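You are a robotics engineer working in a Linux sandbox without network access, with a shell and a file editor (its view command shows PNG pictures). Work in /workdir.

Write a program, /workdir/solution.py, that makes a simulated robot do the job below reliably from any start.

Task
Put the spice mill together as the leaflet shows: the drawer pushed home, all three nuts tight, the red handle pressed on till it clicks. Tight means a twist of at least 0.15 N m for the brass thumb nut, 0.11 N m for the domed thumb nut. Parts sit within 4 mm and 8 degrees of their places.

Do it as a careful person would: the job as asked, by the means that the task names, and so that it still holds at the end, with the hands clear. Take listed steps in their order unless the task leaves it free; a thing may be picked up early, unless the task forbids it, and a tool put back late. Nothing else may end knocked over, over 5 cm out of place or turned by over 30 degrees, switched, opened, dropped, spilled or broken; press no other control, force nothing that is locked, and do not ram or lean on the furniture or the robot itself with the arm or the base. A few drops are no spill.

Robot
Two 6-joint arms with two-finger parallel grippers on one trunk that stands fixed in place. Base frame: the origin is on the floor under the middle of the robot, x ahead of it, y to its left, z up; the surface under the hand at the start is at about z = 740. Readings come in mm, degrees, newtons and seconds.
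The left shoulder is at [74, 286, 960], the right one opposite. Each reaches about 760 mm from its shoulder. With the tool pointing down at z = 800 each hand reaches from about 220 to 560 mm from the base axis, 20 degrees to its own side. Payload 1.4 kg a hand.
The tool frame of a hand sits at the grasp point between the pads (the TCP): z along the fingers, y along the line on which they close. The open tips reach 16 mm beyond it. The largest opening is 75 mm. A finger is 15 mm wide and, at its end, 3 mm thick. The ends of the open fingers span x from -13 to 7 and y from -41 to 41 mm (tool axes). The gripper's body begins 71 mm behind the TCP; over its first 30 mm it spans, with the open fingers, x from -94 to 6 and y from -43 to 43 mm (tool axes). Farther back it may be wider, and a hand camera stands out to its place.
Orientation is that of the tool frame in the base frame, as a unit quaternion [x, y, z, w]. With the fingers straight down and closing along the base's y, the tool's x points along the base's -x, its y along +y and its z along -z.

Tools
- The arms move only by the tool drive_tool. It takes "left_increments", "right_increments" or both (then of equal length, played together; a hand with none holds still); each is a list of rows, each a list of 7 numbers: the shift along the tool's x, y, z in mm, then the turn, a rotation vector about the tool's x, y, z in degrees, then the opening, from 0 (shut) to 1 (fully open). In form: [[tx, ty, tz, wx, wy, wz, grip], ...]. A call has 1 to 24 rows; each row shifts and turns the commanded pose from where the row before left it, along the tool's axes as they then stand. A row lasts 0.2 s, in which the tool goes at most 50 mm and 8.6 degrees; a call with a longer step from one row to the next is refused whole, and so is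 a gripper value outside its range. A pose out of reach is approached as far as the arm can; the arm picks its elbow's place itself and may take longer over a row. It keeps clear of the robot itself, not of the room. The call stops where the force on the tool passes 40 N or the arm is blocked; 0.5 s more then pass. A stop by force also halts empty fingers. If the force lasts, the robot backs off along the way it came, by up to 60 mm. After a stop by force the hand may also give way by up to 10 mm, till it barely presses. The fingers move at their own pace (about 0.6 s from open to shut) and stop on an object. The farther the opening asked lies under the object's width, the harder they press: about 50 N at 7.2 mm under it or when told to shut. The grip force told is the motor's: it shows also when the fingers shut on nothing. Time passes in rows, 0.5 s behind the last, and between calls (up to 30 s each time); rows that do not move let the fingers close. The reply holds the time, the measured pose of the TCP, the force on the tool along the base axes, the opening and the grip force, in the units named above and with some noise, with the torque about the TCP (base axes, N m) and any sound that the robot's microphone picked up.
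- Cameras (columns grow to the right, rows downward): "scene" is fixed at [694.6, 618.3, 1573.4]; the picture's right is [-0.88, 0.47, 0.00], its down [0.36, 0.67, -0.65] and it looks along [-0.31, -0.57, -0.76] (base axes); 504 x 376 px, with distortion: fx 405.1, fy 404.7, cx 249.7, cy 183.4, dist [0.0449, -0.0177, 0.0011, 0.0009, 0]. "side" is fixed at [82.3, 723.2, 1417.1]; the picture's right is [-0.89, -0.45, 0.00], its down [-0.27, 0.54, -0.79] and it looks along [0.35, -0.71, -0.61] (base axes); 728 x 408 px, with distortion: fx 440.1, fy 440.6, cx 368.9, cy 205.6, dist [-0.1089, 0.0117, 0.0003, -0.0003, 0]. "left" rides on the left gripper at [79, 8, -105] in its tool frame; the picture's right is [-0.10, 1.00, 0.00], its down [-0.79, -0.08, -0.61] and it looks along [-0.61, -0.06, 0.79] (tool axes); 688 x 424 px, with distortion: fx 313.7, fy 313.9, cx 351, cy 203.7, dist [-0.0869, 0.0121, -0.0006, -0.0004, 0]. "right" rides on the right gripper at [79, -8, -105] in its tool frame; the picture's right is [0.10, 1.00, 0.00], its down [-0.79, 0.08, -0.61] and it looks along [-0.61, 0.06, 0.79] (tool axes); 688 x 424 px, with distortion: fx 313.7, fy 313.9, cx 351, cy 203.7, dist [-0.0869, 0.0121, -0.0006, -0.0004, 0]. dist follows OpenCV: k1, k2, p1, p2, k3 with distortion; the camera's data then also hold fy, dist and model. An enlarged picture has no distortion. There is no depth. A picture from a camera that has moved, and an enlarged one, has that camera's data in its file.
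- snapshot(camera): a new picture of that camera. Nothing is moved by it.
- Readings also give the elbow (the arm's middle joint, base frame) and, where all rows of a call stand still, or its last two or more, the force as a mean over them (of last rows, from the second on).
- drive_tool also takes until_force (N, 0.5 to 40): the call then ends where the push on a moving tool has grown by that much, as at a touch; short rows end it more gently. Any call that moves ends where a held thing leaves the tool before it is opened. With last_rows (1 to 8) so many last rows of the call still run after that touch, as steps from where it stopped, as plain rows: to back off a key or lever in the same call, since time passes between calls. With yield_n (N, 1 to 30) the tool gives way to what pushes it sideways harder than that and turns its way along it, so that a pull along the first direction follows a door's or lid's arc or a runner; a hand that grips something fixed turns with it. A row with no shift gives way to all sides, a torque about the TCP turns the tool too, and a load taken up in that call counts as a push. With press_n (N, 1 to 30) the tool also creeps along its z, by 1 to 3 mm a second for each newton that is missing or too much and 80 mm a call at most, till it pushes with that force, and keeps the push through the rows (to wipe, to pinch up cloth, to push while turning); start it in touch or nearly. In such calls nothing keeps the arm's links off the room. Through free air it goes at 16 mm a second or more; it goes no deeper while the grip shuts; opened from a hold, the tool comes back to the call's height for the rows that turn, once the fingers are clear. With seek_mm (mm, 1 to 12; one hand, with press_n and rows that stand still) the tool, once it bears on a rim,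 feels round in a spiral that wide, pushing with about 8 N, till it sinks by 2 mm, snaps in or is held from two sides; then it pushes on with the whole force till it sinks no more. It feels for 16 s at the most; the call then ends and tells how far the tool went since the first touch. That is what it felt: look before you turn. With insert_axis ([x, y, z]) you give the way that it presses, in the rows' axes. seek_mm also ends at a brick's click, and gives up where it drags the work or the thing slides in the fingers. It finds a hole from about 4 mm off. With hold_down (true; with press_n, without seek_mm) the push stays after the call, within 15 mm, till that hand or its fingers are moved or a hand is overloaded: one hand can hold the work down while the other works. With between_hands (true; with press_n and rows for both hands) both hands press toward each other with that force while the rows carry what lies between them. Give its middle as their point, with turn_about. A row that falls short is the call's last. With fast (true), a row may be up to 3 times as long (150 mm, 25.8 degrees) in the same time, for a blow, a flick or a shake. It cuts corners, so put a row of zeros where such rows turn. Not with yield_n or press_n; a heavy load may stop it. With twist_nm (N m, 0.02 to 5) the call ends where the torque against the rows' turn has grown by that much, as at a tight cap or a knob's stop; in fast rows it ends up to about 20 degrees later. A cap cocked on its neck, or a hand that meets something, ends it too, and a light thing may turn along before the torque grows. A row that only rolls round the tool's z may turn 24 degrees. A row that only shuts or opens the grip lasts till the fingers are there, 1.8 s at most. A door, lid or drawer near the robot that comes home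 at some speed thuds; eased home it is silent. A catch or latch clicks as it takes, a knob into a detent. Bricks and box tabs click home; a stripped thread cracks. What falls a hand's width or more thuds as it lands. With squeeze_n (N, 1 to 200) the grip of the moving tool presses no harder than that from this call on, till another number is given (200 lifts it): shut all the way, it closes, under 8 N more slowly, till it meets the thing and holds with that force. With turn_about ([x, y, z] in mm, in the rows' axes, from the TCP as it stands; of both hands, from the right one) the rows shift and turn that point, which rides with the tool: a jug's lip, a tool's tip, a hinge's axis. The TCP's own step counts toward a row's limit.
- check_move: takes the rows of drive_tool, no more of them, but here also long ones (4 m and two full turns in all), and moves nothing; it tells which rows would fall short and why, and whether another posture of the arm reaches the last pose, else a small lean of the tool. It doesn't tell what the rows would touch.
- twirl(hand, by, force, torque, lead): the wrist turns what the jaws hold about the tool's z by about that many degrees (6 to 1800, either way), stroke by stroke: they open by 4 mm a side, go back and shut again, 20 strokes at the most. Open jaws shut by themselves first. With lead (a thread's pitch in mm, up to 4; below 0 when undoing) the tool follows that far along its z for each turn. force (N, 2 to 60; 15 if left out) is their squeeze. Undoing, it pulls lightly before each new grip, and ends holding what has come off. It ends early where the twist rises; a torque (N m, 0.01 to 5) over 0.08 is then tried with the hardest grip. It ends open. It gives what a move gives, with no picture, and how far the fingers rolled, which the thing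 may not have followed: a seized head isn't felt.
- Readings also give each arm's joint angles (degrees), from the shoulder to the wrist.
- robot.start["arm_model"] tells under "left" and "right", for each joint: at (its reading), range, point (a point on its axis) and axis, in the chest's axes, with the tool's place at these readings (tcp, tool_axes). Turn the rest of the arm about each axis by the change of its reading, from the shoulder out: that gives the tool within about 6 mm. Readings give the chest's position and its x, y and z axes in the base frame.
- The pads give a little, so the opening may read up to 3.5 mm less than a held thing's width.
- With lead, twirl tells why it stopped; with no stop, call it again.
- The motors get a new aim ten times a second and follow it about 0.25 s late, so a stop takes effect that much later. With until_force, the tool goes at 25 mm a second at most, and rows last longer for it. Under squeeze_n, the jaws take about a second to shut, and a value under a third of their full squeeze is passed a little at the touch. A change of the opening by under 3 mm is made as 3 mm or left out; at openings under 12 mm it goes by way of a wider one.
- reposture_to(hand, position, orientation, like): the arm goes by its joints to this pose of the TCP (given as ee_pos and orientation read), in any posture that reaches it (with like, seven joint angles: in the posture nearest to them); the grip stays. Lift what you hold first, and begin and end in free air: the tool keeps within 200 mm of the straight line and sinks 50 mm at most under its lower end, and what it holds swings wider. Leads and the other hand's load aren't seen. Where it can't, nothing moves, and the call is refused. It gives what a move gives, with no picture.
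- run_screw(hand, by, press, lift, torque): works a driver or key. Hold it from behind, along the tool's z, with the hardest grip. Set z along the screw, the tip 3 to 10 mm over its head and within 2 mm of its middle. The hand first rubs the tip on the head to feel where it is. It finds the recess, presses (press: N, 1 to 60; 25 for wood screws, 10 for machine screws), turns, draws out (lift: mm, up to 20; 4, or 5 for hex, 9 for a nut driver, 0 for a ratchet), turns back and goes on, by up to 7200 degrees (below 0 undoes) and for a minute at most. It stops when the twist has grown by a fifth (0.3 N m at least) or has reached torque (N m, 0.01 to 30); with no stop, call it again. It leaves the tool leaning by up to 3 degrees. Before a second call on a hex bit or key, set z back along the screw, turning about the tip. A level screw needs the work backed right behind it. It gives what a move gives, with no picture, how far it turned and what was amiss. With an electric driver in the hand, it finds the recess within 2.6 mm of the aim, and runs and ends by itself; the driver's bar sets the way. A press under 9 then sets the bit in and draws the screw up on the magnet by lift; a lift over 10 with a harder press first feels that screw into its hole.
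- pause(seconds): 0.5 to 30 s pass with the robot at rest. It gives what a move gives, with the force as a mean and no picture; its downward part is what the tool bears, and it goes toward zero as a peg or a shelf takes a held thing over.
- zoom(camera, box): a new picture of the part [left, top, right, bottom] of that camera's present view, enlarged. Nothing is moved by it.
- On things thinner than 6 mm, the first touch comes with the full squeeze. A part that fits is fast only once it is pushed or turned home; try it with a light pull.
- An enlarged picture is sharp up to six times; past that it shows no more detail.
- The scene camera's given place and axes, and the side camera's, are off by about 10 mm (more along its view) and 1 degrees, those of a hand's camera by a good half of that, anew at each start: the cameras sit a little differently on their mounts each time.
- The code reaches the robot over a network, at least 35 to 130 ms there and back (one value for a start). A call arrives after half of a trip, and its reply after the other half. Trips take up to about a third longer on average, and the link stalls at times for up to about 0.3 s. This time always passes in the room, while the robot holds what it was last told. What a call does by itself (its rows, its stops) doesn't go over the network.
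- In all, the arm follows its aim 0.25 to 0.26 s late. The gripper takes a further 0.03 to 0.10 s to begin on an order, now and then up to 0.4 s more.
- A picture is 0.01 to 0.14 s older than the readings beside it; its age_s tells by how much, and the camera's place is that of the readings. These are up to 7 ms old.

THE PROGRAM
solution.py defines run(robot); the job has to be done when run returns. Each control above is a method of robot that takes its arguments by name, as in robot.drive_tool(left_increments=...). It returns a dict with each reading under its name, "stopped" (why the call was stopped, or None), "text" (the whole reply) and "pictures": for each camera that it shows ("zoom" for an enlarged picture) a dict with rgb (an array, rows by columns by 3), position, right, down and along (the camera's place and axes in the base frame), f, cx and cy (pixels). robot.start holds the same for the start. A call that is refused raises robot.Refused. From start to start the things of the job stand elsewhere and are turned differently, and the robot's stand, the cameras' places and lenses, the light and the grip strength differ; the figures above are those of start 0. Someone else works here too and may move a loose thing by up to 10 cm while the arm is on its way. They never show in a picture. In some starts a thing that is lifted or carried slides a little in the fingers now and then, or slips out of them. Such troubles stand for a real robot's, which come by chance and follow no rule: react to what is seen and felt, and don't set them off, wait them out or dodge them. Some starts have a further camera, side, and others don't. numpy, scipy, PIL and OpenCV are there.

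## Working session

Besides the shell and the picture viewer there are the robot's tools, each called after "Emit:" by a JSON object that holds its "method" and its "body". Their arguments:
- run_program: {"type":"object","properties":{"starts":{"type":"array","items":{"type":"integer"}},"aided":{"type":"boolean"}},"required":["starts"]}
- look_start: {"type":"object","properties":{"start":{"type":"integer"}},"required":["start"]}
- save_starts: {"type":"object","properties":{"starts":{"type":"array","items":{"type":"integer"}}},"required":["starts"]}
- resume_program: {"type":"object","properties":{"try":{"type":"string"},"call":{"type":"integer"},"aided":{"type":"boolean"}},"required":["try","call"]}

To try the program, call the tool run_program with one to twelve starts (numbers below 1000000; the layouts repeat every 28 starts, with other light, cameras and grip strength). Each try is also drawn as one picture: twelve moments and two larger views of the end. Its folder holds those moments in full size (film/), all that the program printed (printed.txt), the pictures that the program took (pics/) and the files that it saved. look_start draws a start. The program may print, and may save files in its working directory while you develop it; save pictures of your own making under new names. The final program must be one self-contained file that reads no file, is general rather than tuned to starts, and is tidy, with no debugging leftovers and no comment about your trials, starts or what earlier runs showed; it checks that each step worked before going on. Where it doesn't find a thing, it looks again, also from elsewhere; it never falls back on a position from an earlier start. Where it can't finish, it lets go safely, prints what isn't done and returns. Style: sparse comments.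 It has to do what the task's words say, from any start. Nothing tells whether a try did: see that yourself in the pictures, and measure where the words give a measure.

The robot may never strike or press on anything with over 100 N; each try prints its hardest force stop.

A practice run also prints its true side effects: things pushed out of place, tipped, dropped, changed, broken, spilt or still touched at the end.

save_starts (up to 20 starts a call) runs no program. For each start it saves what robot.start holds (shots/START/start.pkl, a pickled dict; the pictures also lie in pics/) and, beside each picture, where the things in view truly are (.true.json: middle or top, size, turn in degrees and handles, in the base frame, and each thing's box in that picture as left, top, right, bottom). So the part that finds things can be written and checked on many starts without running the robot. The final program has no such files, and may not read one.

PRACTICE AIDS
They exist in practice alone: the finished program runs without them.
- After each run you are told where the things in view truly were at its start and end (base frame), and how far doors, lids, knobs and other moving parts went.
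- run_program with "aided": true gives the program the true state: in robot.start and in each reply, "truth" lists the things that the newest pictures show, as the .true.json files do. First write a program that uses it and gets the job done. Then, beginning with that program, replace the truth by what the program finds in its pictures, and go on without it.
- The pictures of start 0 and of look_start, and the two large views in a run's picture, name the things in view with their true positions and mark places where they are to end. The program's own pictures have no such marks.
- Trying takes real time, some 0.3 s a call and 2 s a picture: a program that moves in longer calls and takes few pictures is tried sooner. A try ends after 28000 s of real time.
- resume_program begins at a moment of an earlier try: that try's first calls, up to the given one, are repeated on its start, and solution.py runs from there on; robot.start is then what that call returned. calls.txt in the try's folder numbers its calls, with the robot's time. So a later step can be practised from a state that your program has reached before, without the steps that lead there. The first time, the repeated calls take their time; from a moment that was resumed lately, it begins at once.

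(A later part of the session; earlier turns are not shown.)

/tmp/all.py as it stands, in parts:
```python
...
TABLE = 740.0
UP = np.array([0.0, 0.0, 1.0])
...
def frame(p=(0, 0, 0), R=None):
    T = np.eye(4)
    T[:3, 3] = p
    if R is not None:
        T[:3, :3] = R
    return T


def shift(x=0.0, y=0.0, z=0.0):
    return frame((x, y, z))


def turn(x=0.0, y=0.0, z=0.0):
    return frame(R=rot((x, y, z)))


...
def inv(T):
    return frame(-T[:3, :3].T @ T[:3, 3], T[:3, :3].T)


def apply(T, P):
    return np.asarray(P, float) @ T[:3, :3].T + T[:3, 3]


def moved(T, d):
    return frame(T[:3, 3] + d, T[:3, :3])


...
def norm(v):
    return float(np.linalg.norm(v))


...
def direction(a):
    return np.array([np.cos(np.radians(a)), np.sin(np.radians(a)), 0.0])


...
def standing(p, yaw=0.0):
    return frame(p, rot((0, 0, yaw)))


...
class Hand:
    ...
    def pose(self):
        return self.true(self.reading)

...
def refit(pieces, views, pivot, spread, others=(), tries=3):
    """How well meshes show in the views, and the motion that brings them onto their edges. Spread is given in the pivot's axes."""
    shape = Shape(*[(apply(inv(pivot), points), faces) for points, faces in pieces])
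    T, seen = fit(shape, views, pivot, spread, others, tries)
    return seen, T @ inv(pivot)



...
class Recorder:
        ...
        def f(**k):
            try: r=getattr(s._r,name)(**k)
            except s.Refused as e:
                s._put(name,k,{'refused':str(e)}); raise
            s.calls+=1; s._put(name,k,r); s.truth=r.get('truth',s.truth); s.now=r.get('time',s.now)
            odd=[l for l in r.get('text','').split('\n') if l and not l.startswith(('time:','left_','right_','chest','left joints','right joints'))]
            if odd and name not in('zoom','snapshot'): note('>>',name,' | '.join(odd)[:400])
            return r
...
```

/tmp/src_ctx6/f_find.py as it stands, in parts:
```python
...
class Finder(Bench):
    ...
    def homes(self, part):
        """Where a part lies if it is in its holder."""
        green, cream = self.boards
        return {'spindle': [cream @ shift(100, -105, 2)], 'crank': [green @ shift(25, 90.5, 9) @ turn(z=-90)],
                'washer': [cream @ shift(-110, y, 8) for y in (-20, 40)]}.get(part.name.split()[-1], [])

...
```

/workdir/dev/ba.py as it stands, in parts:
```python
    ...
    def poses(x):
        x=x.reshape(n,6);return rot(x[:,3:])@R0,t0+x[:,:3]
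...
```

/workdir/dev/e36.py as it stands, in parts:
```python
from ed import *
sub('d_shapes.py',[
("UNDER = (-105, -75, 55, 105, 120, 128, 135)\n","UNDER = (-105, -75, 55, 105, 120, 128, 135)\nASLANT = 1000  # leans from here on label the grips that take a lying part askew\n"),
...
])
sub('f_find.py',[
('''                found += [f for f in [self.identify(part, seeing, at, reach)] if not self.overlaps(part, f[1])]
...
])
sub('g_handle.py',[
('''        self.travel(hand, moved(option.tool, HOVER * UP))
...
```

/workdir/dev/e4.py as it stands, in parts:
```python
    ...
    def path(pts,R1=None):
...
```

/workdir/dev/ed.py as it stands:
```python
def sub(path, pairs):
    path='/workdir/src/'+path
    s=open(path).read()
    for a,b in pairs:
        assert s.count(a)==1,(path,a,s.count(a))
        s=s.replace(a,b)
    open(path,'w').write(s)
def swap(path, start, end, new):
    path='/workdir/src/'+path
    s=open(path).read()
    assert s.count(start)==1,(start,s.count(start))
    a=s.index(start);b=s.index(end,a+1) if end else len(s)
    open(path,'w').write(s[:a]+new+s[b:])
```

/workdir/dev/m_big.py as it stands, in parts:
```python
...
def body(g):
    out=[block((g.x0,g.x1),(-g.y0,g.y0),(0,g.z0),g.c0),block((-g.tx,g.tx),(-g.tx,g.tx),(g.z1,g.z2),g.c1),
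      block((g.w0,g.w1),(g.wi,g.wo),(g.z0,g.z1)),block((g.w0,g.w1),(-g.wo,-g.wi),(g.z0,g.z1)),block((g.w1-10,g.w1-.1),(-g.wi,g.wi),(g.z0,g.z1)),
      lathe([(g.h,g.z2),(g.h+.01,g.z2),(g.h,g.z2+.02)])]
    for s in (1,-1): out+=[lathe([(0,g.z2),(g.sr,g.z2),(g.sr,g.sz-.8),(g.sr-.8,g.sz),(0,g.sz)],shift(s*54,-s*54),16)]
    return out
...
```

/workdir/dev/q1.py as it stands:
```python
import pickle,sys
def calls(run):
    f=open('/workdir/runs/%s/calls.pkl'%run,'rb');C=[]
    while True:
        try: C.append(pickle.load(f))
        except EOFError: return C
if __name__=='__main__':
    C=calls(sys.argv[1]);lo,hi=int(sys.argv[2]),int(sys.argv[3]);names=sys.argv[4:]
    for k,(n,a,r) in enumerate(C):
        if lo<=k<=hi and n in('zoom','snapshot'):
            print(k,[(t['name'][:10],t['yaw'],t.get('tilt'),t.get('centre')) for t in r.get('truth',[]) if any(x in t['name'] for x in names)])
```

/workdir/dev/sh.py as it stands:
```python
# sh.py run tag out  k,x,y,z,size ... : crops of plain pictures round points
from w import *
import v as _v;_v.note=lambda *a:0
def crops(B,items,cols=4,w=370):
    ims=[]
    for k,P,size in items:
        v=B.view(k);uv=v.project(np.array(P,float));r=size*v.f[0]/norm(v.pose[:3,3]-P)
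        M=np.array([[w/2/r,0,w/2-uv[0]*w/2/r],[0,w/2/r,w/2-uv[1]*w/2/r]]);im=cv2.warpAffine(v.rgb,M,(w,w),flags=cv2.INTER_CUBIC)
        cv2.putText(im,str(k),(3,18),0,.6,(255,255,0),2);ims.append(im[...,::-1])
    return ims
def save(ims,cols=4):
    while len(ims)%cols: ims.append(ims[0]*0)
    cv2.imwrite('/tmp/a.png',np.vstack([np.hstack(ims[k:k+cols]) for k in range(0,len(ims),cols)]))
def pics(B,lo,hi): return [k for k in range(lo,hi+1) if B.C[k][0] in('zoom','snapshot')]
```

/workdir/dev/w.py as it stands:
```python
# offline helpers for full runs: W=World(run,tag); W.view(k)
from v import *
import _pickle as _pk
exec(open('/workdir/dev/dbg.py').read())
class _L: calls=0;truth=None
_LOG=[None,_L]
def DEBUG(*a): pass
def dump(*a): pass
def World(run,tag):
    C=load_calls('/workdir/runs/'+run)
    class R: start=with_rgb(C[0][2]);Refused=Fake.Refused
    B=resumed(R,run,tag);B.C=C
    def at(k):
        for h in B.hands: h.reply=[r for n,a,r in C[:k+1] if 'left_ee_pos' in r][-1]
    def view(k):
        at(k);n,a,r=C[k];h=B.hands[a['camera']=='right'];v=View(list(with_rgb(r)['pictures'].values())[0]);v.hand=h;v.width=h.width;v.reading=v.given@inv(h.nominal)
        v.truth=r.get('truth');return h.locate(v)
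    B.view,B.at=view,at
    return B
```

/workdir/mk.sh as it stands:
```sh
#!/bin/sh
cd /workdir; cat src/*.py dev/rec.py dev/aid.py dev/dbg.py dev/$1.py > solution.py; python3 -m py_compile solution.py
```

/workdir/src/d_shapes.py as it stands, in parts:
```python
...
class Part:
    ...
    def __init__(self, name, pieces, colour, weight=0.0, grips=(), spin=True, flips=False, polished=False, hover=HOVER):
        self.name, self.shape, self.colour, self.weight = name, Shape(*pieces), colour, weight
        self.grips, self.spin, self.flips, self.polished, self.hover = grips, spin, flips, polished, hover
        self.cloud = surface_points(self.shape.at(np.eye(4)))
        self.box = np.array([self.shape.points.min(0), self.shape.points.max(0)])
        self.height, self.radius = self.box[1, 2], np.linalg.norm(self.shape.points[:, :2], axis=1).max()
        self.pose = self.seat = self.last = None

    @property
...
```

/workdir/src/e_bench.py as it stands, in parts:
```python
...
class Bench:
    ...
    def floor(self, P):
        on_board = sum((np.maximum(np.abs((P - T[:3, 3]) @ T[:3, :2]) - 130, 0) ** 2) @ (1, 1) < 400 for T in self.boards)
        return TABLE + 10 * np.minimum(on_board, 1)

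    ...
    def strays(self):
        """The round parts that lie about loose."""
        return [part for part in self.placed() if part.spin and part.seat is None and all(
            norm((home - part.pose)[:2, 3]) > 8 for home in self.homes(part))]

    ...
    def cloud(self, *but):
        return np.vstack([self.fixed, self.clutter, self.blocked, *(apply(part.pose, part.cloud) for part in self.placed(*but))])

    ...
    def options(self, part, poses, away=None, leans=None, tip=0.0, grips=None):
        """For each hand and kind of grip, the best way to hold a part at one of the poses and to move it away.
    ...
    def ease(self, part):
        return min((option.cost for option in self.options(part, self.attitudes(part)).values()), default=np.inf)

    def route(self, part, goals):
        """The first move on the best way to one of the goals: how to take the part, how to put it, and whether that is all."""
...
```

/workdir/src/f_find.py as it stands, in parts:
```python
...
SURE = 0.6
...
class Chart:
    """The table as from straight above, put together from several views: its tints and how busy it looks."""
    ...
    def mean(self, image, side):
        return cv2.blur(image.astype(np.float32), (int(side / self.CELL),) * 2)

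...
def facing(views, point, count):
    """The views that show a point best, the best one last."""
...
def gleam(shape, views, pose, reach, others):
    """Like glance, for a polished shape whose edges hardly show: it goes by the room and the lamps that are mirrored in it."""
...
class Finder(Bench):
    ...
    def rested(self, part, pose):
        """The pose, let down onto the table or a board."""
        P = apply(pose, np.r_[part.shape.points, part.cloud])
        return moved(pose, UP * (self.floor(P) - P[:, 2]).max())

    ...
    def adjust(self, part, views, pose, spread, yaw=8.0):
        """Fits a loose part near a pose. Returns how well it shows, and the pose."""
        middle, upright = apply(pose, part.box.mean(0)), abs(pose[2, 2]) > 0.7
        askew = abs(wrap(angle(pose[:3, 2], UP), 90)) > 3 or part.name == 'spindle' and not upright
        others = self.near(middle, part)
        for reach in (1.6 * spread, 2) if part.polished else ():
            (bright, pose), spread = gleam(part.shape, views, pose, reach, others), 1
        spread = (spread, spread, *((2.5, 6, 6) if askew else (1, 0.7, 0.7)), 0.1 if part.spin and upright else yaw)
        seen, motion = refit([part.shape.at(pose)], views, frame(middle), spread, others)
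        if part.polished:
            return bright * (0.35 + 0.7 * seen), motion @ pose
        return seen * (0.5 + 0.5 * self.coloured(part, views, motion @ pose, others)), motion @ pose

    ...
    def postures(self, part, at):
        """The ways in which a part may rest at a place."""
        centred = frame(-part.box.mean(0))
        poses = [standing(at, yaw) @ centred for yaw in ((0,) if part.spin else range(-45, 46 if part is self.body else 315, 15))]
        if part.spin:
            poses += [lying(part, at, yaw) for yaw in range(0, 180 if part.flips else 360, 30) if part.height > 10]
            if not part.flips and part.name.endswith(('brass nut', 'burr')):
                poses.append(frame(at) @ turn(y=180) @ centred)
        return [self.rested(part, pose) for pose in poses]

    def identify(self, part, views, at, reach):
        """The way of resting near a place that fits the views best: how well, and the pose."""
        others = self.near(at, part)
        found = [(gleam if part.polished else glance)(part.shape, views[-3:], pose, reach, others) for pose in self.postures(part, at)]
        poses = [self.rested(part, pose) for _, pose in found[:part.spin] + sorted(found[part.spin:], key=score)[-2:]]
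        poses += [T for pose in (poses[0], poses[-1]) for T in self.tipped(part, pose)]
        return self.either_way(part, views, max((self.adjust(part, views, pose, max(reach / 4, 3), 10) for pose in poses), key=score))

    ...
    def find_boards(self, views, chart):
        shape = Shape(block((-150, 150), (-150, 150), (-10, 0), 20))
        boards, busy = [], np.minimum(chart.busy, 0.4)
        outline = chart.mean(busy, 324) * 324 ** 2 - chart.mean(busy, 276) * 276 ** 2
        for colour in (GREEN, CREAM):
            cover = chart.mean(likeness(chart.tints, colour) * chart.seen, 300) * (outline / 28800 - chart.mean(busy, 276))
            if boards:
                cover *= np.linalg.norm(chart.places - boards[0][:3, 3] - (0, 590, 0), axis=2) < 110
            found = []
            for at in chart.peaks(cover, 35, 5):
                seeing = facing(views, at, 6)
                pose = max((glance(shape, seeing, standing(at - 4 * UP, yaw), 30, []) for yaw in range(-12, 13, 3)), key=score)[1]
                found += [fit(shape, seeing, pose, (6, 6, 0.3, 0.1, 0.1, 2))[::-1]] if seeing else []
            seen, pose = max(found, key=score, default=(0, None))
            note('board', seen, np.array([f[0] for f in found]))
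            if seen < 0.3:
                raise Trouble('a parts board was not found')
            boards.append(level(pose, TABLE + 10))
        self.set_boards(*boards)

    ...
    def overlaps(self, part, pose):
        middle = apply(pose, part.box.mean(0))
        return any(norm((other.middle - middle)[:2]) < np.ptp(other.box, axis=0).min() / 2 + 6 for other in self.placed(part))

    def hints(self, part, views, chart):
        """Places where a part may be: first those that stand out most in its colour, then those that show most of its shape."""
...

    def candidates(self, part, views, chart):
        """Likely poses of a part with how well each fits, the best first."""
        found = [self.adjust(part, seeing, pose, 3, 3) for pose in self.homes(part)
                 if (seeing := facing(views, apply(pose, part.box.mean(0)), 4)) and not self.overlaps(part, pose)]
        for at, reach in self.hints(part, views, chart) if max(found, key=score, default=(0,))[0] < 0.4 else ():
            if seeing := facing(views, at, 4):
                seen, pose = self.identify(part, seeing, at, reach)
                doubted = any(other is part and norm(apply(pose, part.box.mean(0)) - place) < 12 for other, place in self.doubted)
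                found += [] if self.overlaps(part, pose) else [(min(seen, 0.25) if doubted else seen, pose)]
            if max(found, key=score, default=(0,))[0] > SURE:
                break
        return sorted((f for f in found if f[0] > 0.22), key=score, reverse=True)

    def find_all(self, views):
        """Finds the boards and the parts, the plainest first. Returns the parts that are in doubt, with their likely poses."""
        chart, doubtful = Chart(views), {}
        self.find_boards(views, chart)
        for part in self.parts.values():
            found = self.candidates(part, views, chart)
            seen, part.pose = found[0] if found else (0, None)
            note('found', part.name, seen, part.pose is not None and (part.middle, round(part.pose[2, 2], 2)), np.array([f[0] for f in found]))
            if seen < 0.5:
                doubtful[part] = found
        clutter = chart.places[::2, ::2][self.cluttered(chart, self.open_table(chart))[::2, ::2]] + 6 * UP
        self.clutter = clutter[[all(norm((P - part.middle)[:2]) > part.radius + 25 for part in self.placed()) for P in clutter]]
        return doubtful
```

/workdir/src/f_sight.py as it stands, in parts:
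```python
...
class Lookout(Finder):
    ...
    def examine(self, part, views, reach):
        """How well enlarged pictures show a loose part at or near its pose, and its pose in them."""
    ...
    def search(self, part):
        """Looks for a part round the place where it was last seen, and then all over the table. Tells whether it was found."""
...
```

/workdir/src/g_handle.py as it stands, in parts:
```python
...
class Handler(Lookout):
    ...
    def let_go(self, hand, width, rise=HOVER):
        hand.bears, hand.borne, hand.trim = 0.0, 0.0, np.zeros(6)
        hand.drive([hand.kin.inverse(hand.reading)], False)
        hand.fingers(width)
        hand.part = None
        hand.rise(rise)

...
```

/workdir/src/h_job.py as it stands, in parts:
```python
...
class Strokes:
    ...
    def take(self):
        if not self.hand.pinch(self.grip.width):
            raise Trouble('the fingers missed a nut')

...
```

View /tmp/a.png

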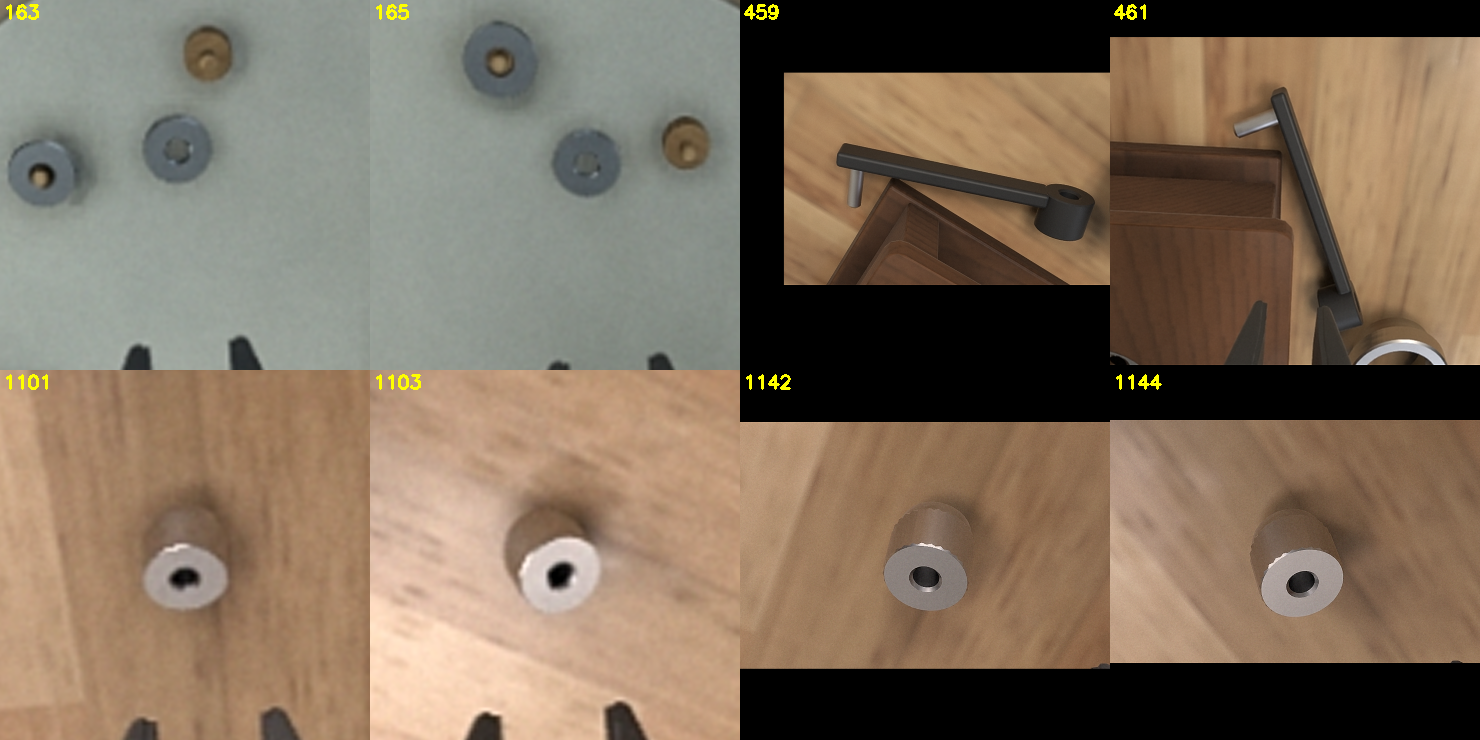

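```bash
cd /workdir/dev; export OMP_NUM_THREADS=1; cat > e37.py <<'EOF'
from ed import *
swap('f_find.py','    def candidates(','    def find_all(','''    def candidates(self, part, views, chart, enough=SURE):
        """Likely poses of a part with how well each fits, the best first. A good enough fit in its holder ends the search."""
        def weighed(seen, pose):
            doubted = any(other is part and norm(apply(pose, part.box.mean(0)) - place) < 12 for other, place in self.doubted)
            return 0 if self.overlaps(part, pose) else min(seen, 0.25) if doubted else seen, pose

        found = [(0, None)] + [weighed(*self.adjust(part, seeing, pose, 3, 3)) for pose in self.homes(part)
                               if (seeing := facing(views, apply(pose, part.box.mean(0)), 4))]
        for at, reach in self.hints(part, views, chart) if max(found, key=score)[0] < enough else ():
            if seeing := facing(views, at, 4):
                found.append(weighed(*self.identify(part, seeing, at, reach)))
            if found[-1][0] > SURE:
                break
        return sorted((f for f in found if f[0] > 0.22), key=score, reverse=True)

''')
sub('f_find.py',[
("found = self.candidates(part, views, chart)\n","found = self.candidates(part, views, chart, 0.4)\n"),
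('''            if boards:
                cover *= np.linalg.norm(chart.places - boards[0][:3, 3] - (0, 590, 0), axis=2) < 110
''','''            cover *= np.linalg.norm(chart.places - boards[0][:3, 3] - (0, 590, 0), axis=2) < 110 if boards else chart.places[..., 1] < -100
'''),
('''                poses.append(frame(at) @ turn(y=180) @ centred)
''','''                poses.append(frame(at) @ turn(y=180) @ centred)
            if part.polished and part.fell:
                poses += [standing(at, yaw) @ turn(y=159) @ centred for yaw in range(0, 360, 45)]
'''),
])
sub('d_shapes.py',[("        self.pose = self.seat = self.last = None\n","        self.pose = self.seat = self.last = self.fell = None\n")])
sub('g_handle.py',[("                hand.part = None\n            if hand.squeezes","                hand.part.fell, hand.part = True, None\n            if hand.squeezes")])
EOF
python3 e37.py; cat > t18.py <<'EOF'
from sh import *
def local(B,p,ks,last):
    V=[B.view(k) for k in ks];p.pose=None
    for h in B.hands: h.part=None
    ch=Chart(V);ch.seen&=np.linalg.norm((ch.places-last)[...,:2],axis=2)<220
    c=B.candidates(p,V,ch);print([(round(s,2),apply(P,p.box.mean(0)).round(),P[2,2].round(2)) for s,P in c]);return c
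B=World('036_start45','first_washer');local(B,B.parts['first washer'],(163,165,167,170),(340,320,0))
B=World('036_start50','domed_nut');p=B.parts['domed nut'];p.fell=True
c=local(B,p,pics(B,1093,1107),(400,20,0));p.pose=c[0][1]
for q in c[:1]:
    p.pose=q[1];s,P=B.examine(p,[B.view(k) for k in (1138,1140)],10);print(s,apply(P,p.box.mean(0)),P[2,2])
p.pose=P;goals=B.options(p,[standing((400,-100,TABLE))@shift(z=169)],20*UP);take,put,last=B.route(p,goals);print(take.grip.lean,put.pose[2,2],last)
EOF
python3 t18.py
cat > t19.py <<'EOF'
from sh import *
rng=np.random.default_rng(0);n=0;bad=[]
for S in range(int(sys.argv[1]),int(sys.argv[2])):
    try: B=World('035_start%d'%S,2)
    except Exception: continue
    B.at(5)
    for p in B.strays():
        P0=p.pose.copy();tree=cKDTree(B.cloud(p))
        for _ in range(3):
            P=B.rested(p,moved(P0,rng.uniform(50,100)*direction(rng.uniform(0,360))));pts=apply(P,p.cloud)
            gap=tree.query(pts[pts[:,2]>pts[:,2].min()+2])[0].min();at=apply(P,p.box.mean(0))
            if gap<8 or np.ptp(B.floor(pts))>0 or at[0]<B.centre[0]-195 or np.abs(apply(inv(B.body.pose),at)[:2]).max()<75: continue
            p.pose=P;n+=1
            if B.ease(p)==np.inf: bad.append(1);print(S,p.name,at.round(),'gap %.0f'%gap,'mill',apply(inv(B.body.pose),at)[:2].round(),'reach',min(norm((at-h.kin.base)[:2]) for h in B.hands).round(),'x',(at-B.centre)[:2].round())
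        p.pose=P0
print(n,len(bad))
EOF
(python3 t19.py 14 20 > /tmp/m1 & python3 t19.py 20 26 > /tmp/m2; wait); cat /tmp/m1 /tmp/m2
```

```text
[(np.float64(0.47), array([340., 321., 752.]), np.float64(1.0)), (np.float64(0.44), array([323., 346., 759.]), np.float64(1.0)), (np.float64(0.42), array([323., 148., 746.]), np.float64(0.85)), (np.float64(0.37), array([433., 459., 748.]), np.float64(0.85)), (np.float64(0.36), array([449., 146., 746.]), np.float64(0.85)), (np.float64(0.35), array([429., 146., 746.]), np.float64(0.86)), (np.float64(0.3), array([390., 145., 745.]), np.float64(0.88)), (np.float64(0.28), array([542., 396., 752.]), np.float64(1.0)), (np.float64(0.23), array([506., 447., 752.]), np.float64(1.0))]
[(np.float64(0.42), array([543.,  71., 753.]), np.float64(0.22)), (np.float64(0.42), array([543.,  71., 753.]), np.float64(0.19)), (np.float64(0.32), array([539., 190., 762.]), np.float64(-0.95)), (np.float64(0.27), array([404.,  23., 751.]), np.float64(-0.94)), (np.float64(0.23), array([565., 166., 761.]), np.float64(-0.0))]Traceback (most recent call last):
  File "/workdir/dev/t18.py", line 11, in <module>
    p.pose=q[1];s,P=B.examine(p,[B.view(k) for k in (1138,1140)],10);print(s,apply(P,p.box.mean(0)),P[2,2])
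                    ~~~~~~~~~^^^^^^^^^^^^^^^^^^^^^^^^^^^^^^^^^^^^^^^
  File "<string>", line 1489, in examine
NameError: name 'DEBUG' is not defined
Traceback (most recent call last):
  File "/workdir/dev/t19.py", line 14, in <module>
    if B.ease(p)==np.inf: bad.append(1);print(S,p.name,at.round(),'gap %.0f'%gap,'mill',apply(inv(B.body.pose),at)[:2].round(),'reach',min(norm((at-h.kin.base)[:2]) for h in B.hands).round(),'x',(at-B.centre)[:2].round())
                                                                                                                                       ^^^^^^^^^^^^^^^^^^^^^^^^^^^^^^^^^^^^^^^^^^^^^^^^^^^^^
AttributeError: 'float' object has no attribute 'round'
Traceback (most recent call last):
  File "/workdir/dev/t19.py", line 14, in <module>
    if B.ease(p)==np.inf: bad.append(1);print(S,p.name,at.round(),'gap %.0f'%gap,'mill',apply(inv(B.body.pose),at)[:2].round(),'reach',min(norm((at-h.kin.base)[:2]) for h in B.hands).round(),'x',(at-B.centre)[:2].round())
                                                                                                                                       ^^^^^^^^^^^^^^^^^^^^^^^^^^^^^^^^^^^^^^^^^^^^^^^^^^^^^
AttributeError: 'float' object has no attribute 'round'
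```

```bash
cd /workdir/dev; export OMP_NUM_THREADS=1; sed -i 's/^import v as _v;_v.note=lambda \*a:0$/import v as _v;_v.note=_v.DEBUG=lambda *a:0/' sh.py; sed -i 's/for q in c\[:1\]/for q in c[3:4]/' t18.py; python3 t18.py | tail -2; sed -i "s/min(norm((at-h.kin.base)\[:2\]) for h in B.hands).round()/round(min(norm((at-h.kin.base)[:2]) for h in B.hands))/" t19.py; (python3 t19.py 14 20 > /tmp/m1 & python3 t19.py 20 26 > /tmp/m2; wait); cat /tmp/m1 /tmp/m2
```

```text
0.21649828080015615 [402.72  23.94 752.79] -0.9165155268388854
135 6.123233995736766e-17 False
15 wheel [ 607. -622.  745.] gap 11 mill [ 313. -506.] reach 635 x [ 175. -464.]
15 ring burr [665.  77. 761.] gap 25 mill [324. 196.] reach 645 x [232. 235.]
16 handle [ 658. -530.  753.] gap 11 mill [ 275. -474.] reach 641 x [ 208. -422.]
16 domed nut [ 654. -277.  752.] gap 15 mill [ 282. -221.] reach 595 x [ 204. -169.]
16 domed nut [ 650. -278.  752.] gap 12 mill [ 278. -222.] reach 591 x [ 200. -170.]
17 domed nut [ 633. -141.  752.] gap 16 mill [302. -98.] reach 595 x [ 205. -154.]
18 wheel [ 724. -547.  745.] gap 14 mill [ 301. -366.] reach 709 x [ 187. -405.]
18 handle [ 749. -513.  753.] gap 40 mill [ 326. -332.] reach 721 x [ 211. -371.]
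65 8
22 wheel [ 567. -538.  745.] gap 11 mill [ 212. -453.] reach 560 x [  84. -491.]
22 wheel [ 651. -503.  745.] gap 11 mill [ 295. -415.] reach 625 x [ 168. -456.]
22 wheel [ 566. -523.  745.] gap 11 mill [ 211. -438.] reach 553 x [  83. -476.]
22 handle [ 696. -293.  753.] gap 27 mill [ 331. -203.] reach 636 x [ 213. -245.]
22 handle [ 681. -281.  753.] gap 11 mill [ 316. -192.] reach 621 x [ 198. -234.]
67 5
```

```bash
cd /workdir/dev; cat > q4.py <<'EOF'
from q1 import calls
import glob,re,numpy as np,os
for d in sorted(glob.glob('/workdir/runs/03[1356]_start*')):
    run=os.path.basename(d);txt=open(d+'/out.txt').read().split('\n')
    C=None;seen=set()
    for l in txt:
        m=re.match(r"\[(\d+) .*TROUBLE Trouble\('the (.*) is not where it was",l)
        if not m or m[2] in seen: continue
        seen.add(m[2]);C=C or calls(run);k=int(m[1]);key={'mill':'wooden','domed nut':'domed','ring burr':'ring b','spindle':'burr sp'}.get(m[2],m[2].split()[-1] if 'brass' not in m[2] else 'brass thumb')
        tr=lambda r:[np.array(t['centre']) for t in r.get('truth',[]) if key in t['name'] and 'centre' in t]
        before=[p for n,a,r in C[:max(k-6,1)] for p in tr(r)];after=[p for n,a,r in C[k:k+22] for p in tr(r)]
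        new=[p for p in after if all(np.linalg.norm(p-q)>25 for q in before)]
        if new and before: print(run,m[2],min(before[::-1],key=lambda q:np.linalg.norm(q-new[0])//30),new[0])
EOF
python3 q4.py
```

```text
031_start35 second brass nut [ 427. -166.  750.] [ 491. -190.  750.]
031_start39 ring burr [ 394. -264.  754.] [ 386. -222.  754.]
033_start59 first brass nut [440. 187. 760.] [439. 188. 801.]
033_start69 drawer [ 413. -411.  771.] [ 421. -463.  771.]
035_start15 hopper [465. 170. 775.] [382. 154. 776.]
035_start18 ring burr [505.  84. 764.] [538.  69. 764.]
035_start21 ring burr [215. 135. 754.] [215. 134. 794.]
035_start21 spacer [ 360. -450.  756.] [ 290. -439.  756.]
035_start25 spacer [ 494. -330.  746.] [ 518. -269.  746.]
```

```bash
cd /workdir/dev; export OMP_NUM_THREADS=1; cat >> t18.py <<'EOF'
for ks in ((1138,1140),(1142,1144),(1142,)):
  V=[B.view(k) for k in ks];P=c[3][1];m=apply(P,p.box.mean(0))
  b,Q=gleam(p.shape,V,P,8,[]);s,M=refit([p.shape.at(P)],V,frame(m),(4,4,2.5,6,6,.1),[]);s2,M2=refit([p.shape.at(Q)],V,frame(m),(1,1,2.5,6,6,.1),[])
  print(round(b,2),round(s,2),apply(M@P,p.box.mean(0)),(M@P)[2,2].round(2),round(s2,2),apply(M2@Q,p.box.mean(0)))
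EOF
python3 t18.py | tail -3
```

```text
0.35 0.37 [402.88  23.73 752.35] -0.92 0.37 [402.97  23.89 752.66]
0.32 0.3 [402.72  23.86 752.38] -0.89 0.29 [402.74  23.79 752.23]
0.4 0.58 [402.75  23.45 751.6 ] -0.94 0.57 [402.84  23.24 751.13]
```

```bash
cd /workdir/dev; python3 - <<'EOF'
from ed import *
sub('f_find.py',[("            return bright * (0.35 + 0.7 * seen), motion @ pose\n","            return (bright + seen) / 2 if pose[2, 2] < -0.7 else bright * (0.35 + 0.7 * seen), motion @ pose\n")])
EOF
export OMP_NUM_THREADS=1; (python3 dry.py 0 2>&1 | tail -4 & python3 dry.py 5 2>&1 | tail -4; wait); cd ..; ./mk.sh full; cp solution.py dev/solution_037.py
```

```text
  hold 34 1.4
  strokes left 42 -60 60
The mill is put together.
  robot time 1045, pictures 55, cpu 51 [368.92 -89.37 740.  ] 0
  strokes left 42 -64 60
  route handle right -270 0.7 0.8 False [ 518.2 -196.8  753.1] 0.0
The mill is put together.
  robot time 1050, pictures 54, cpu 52 [351.48 -62.95 740.  ] 0
```

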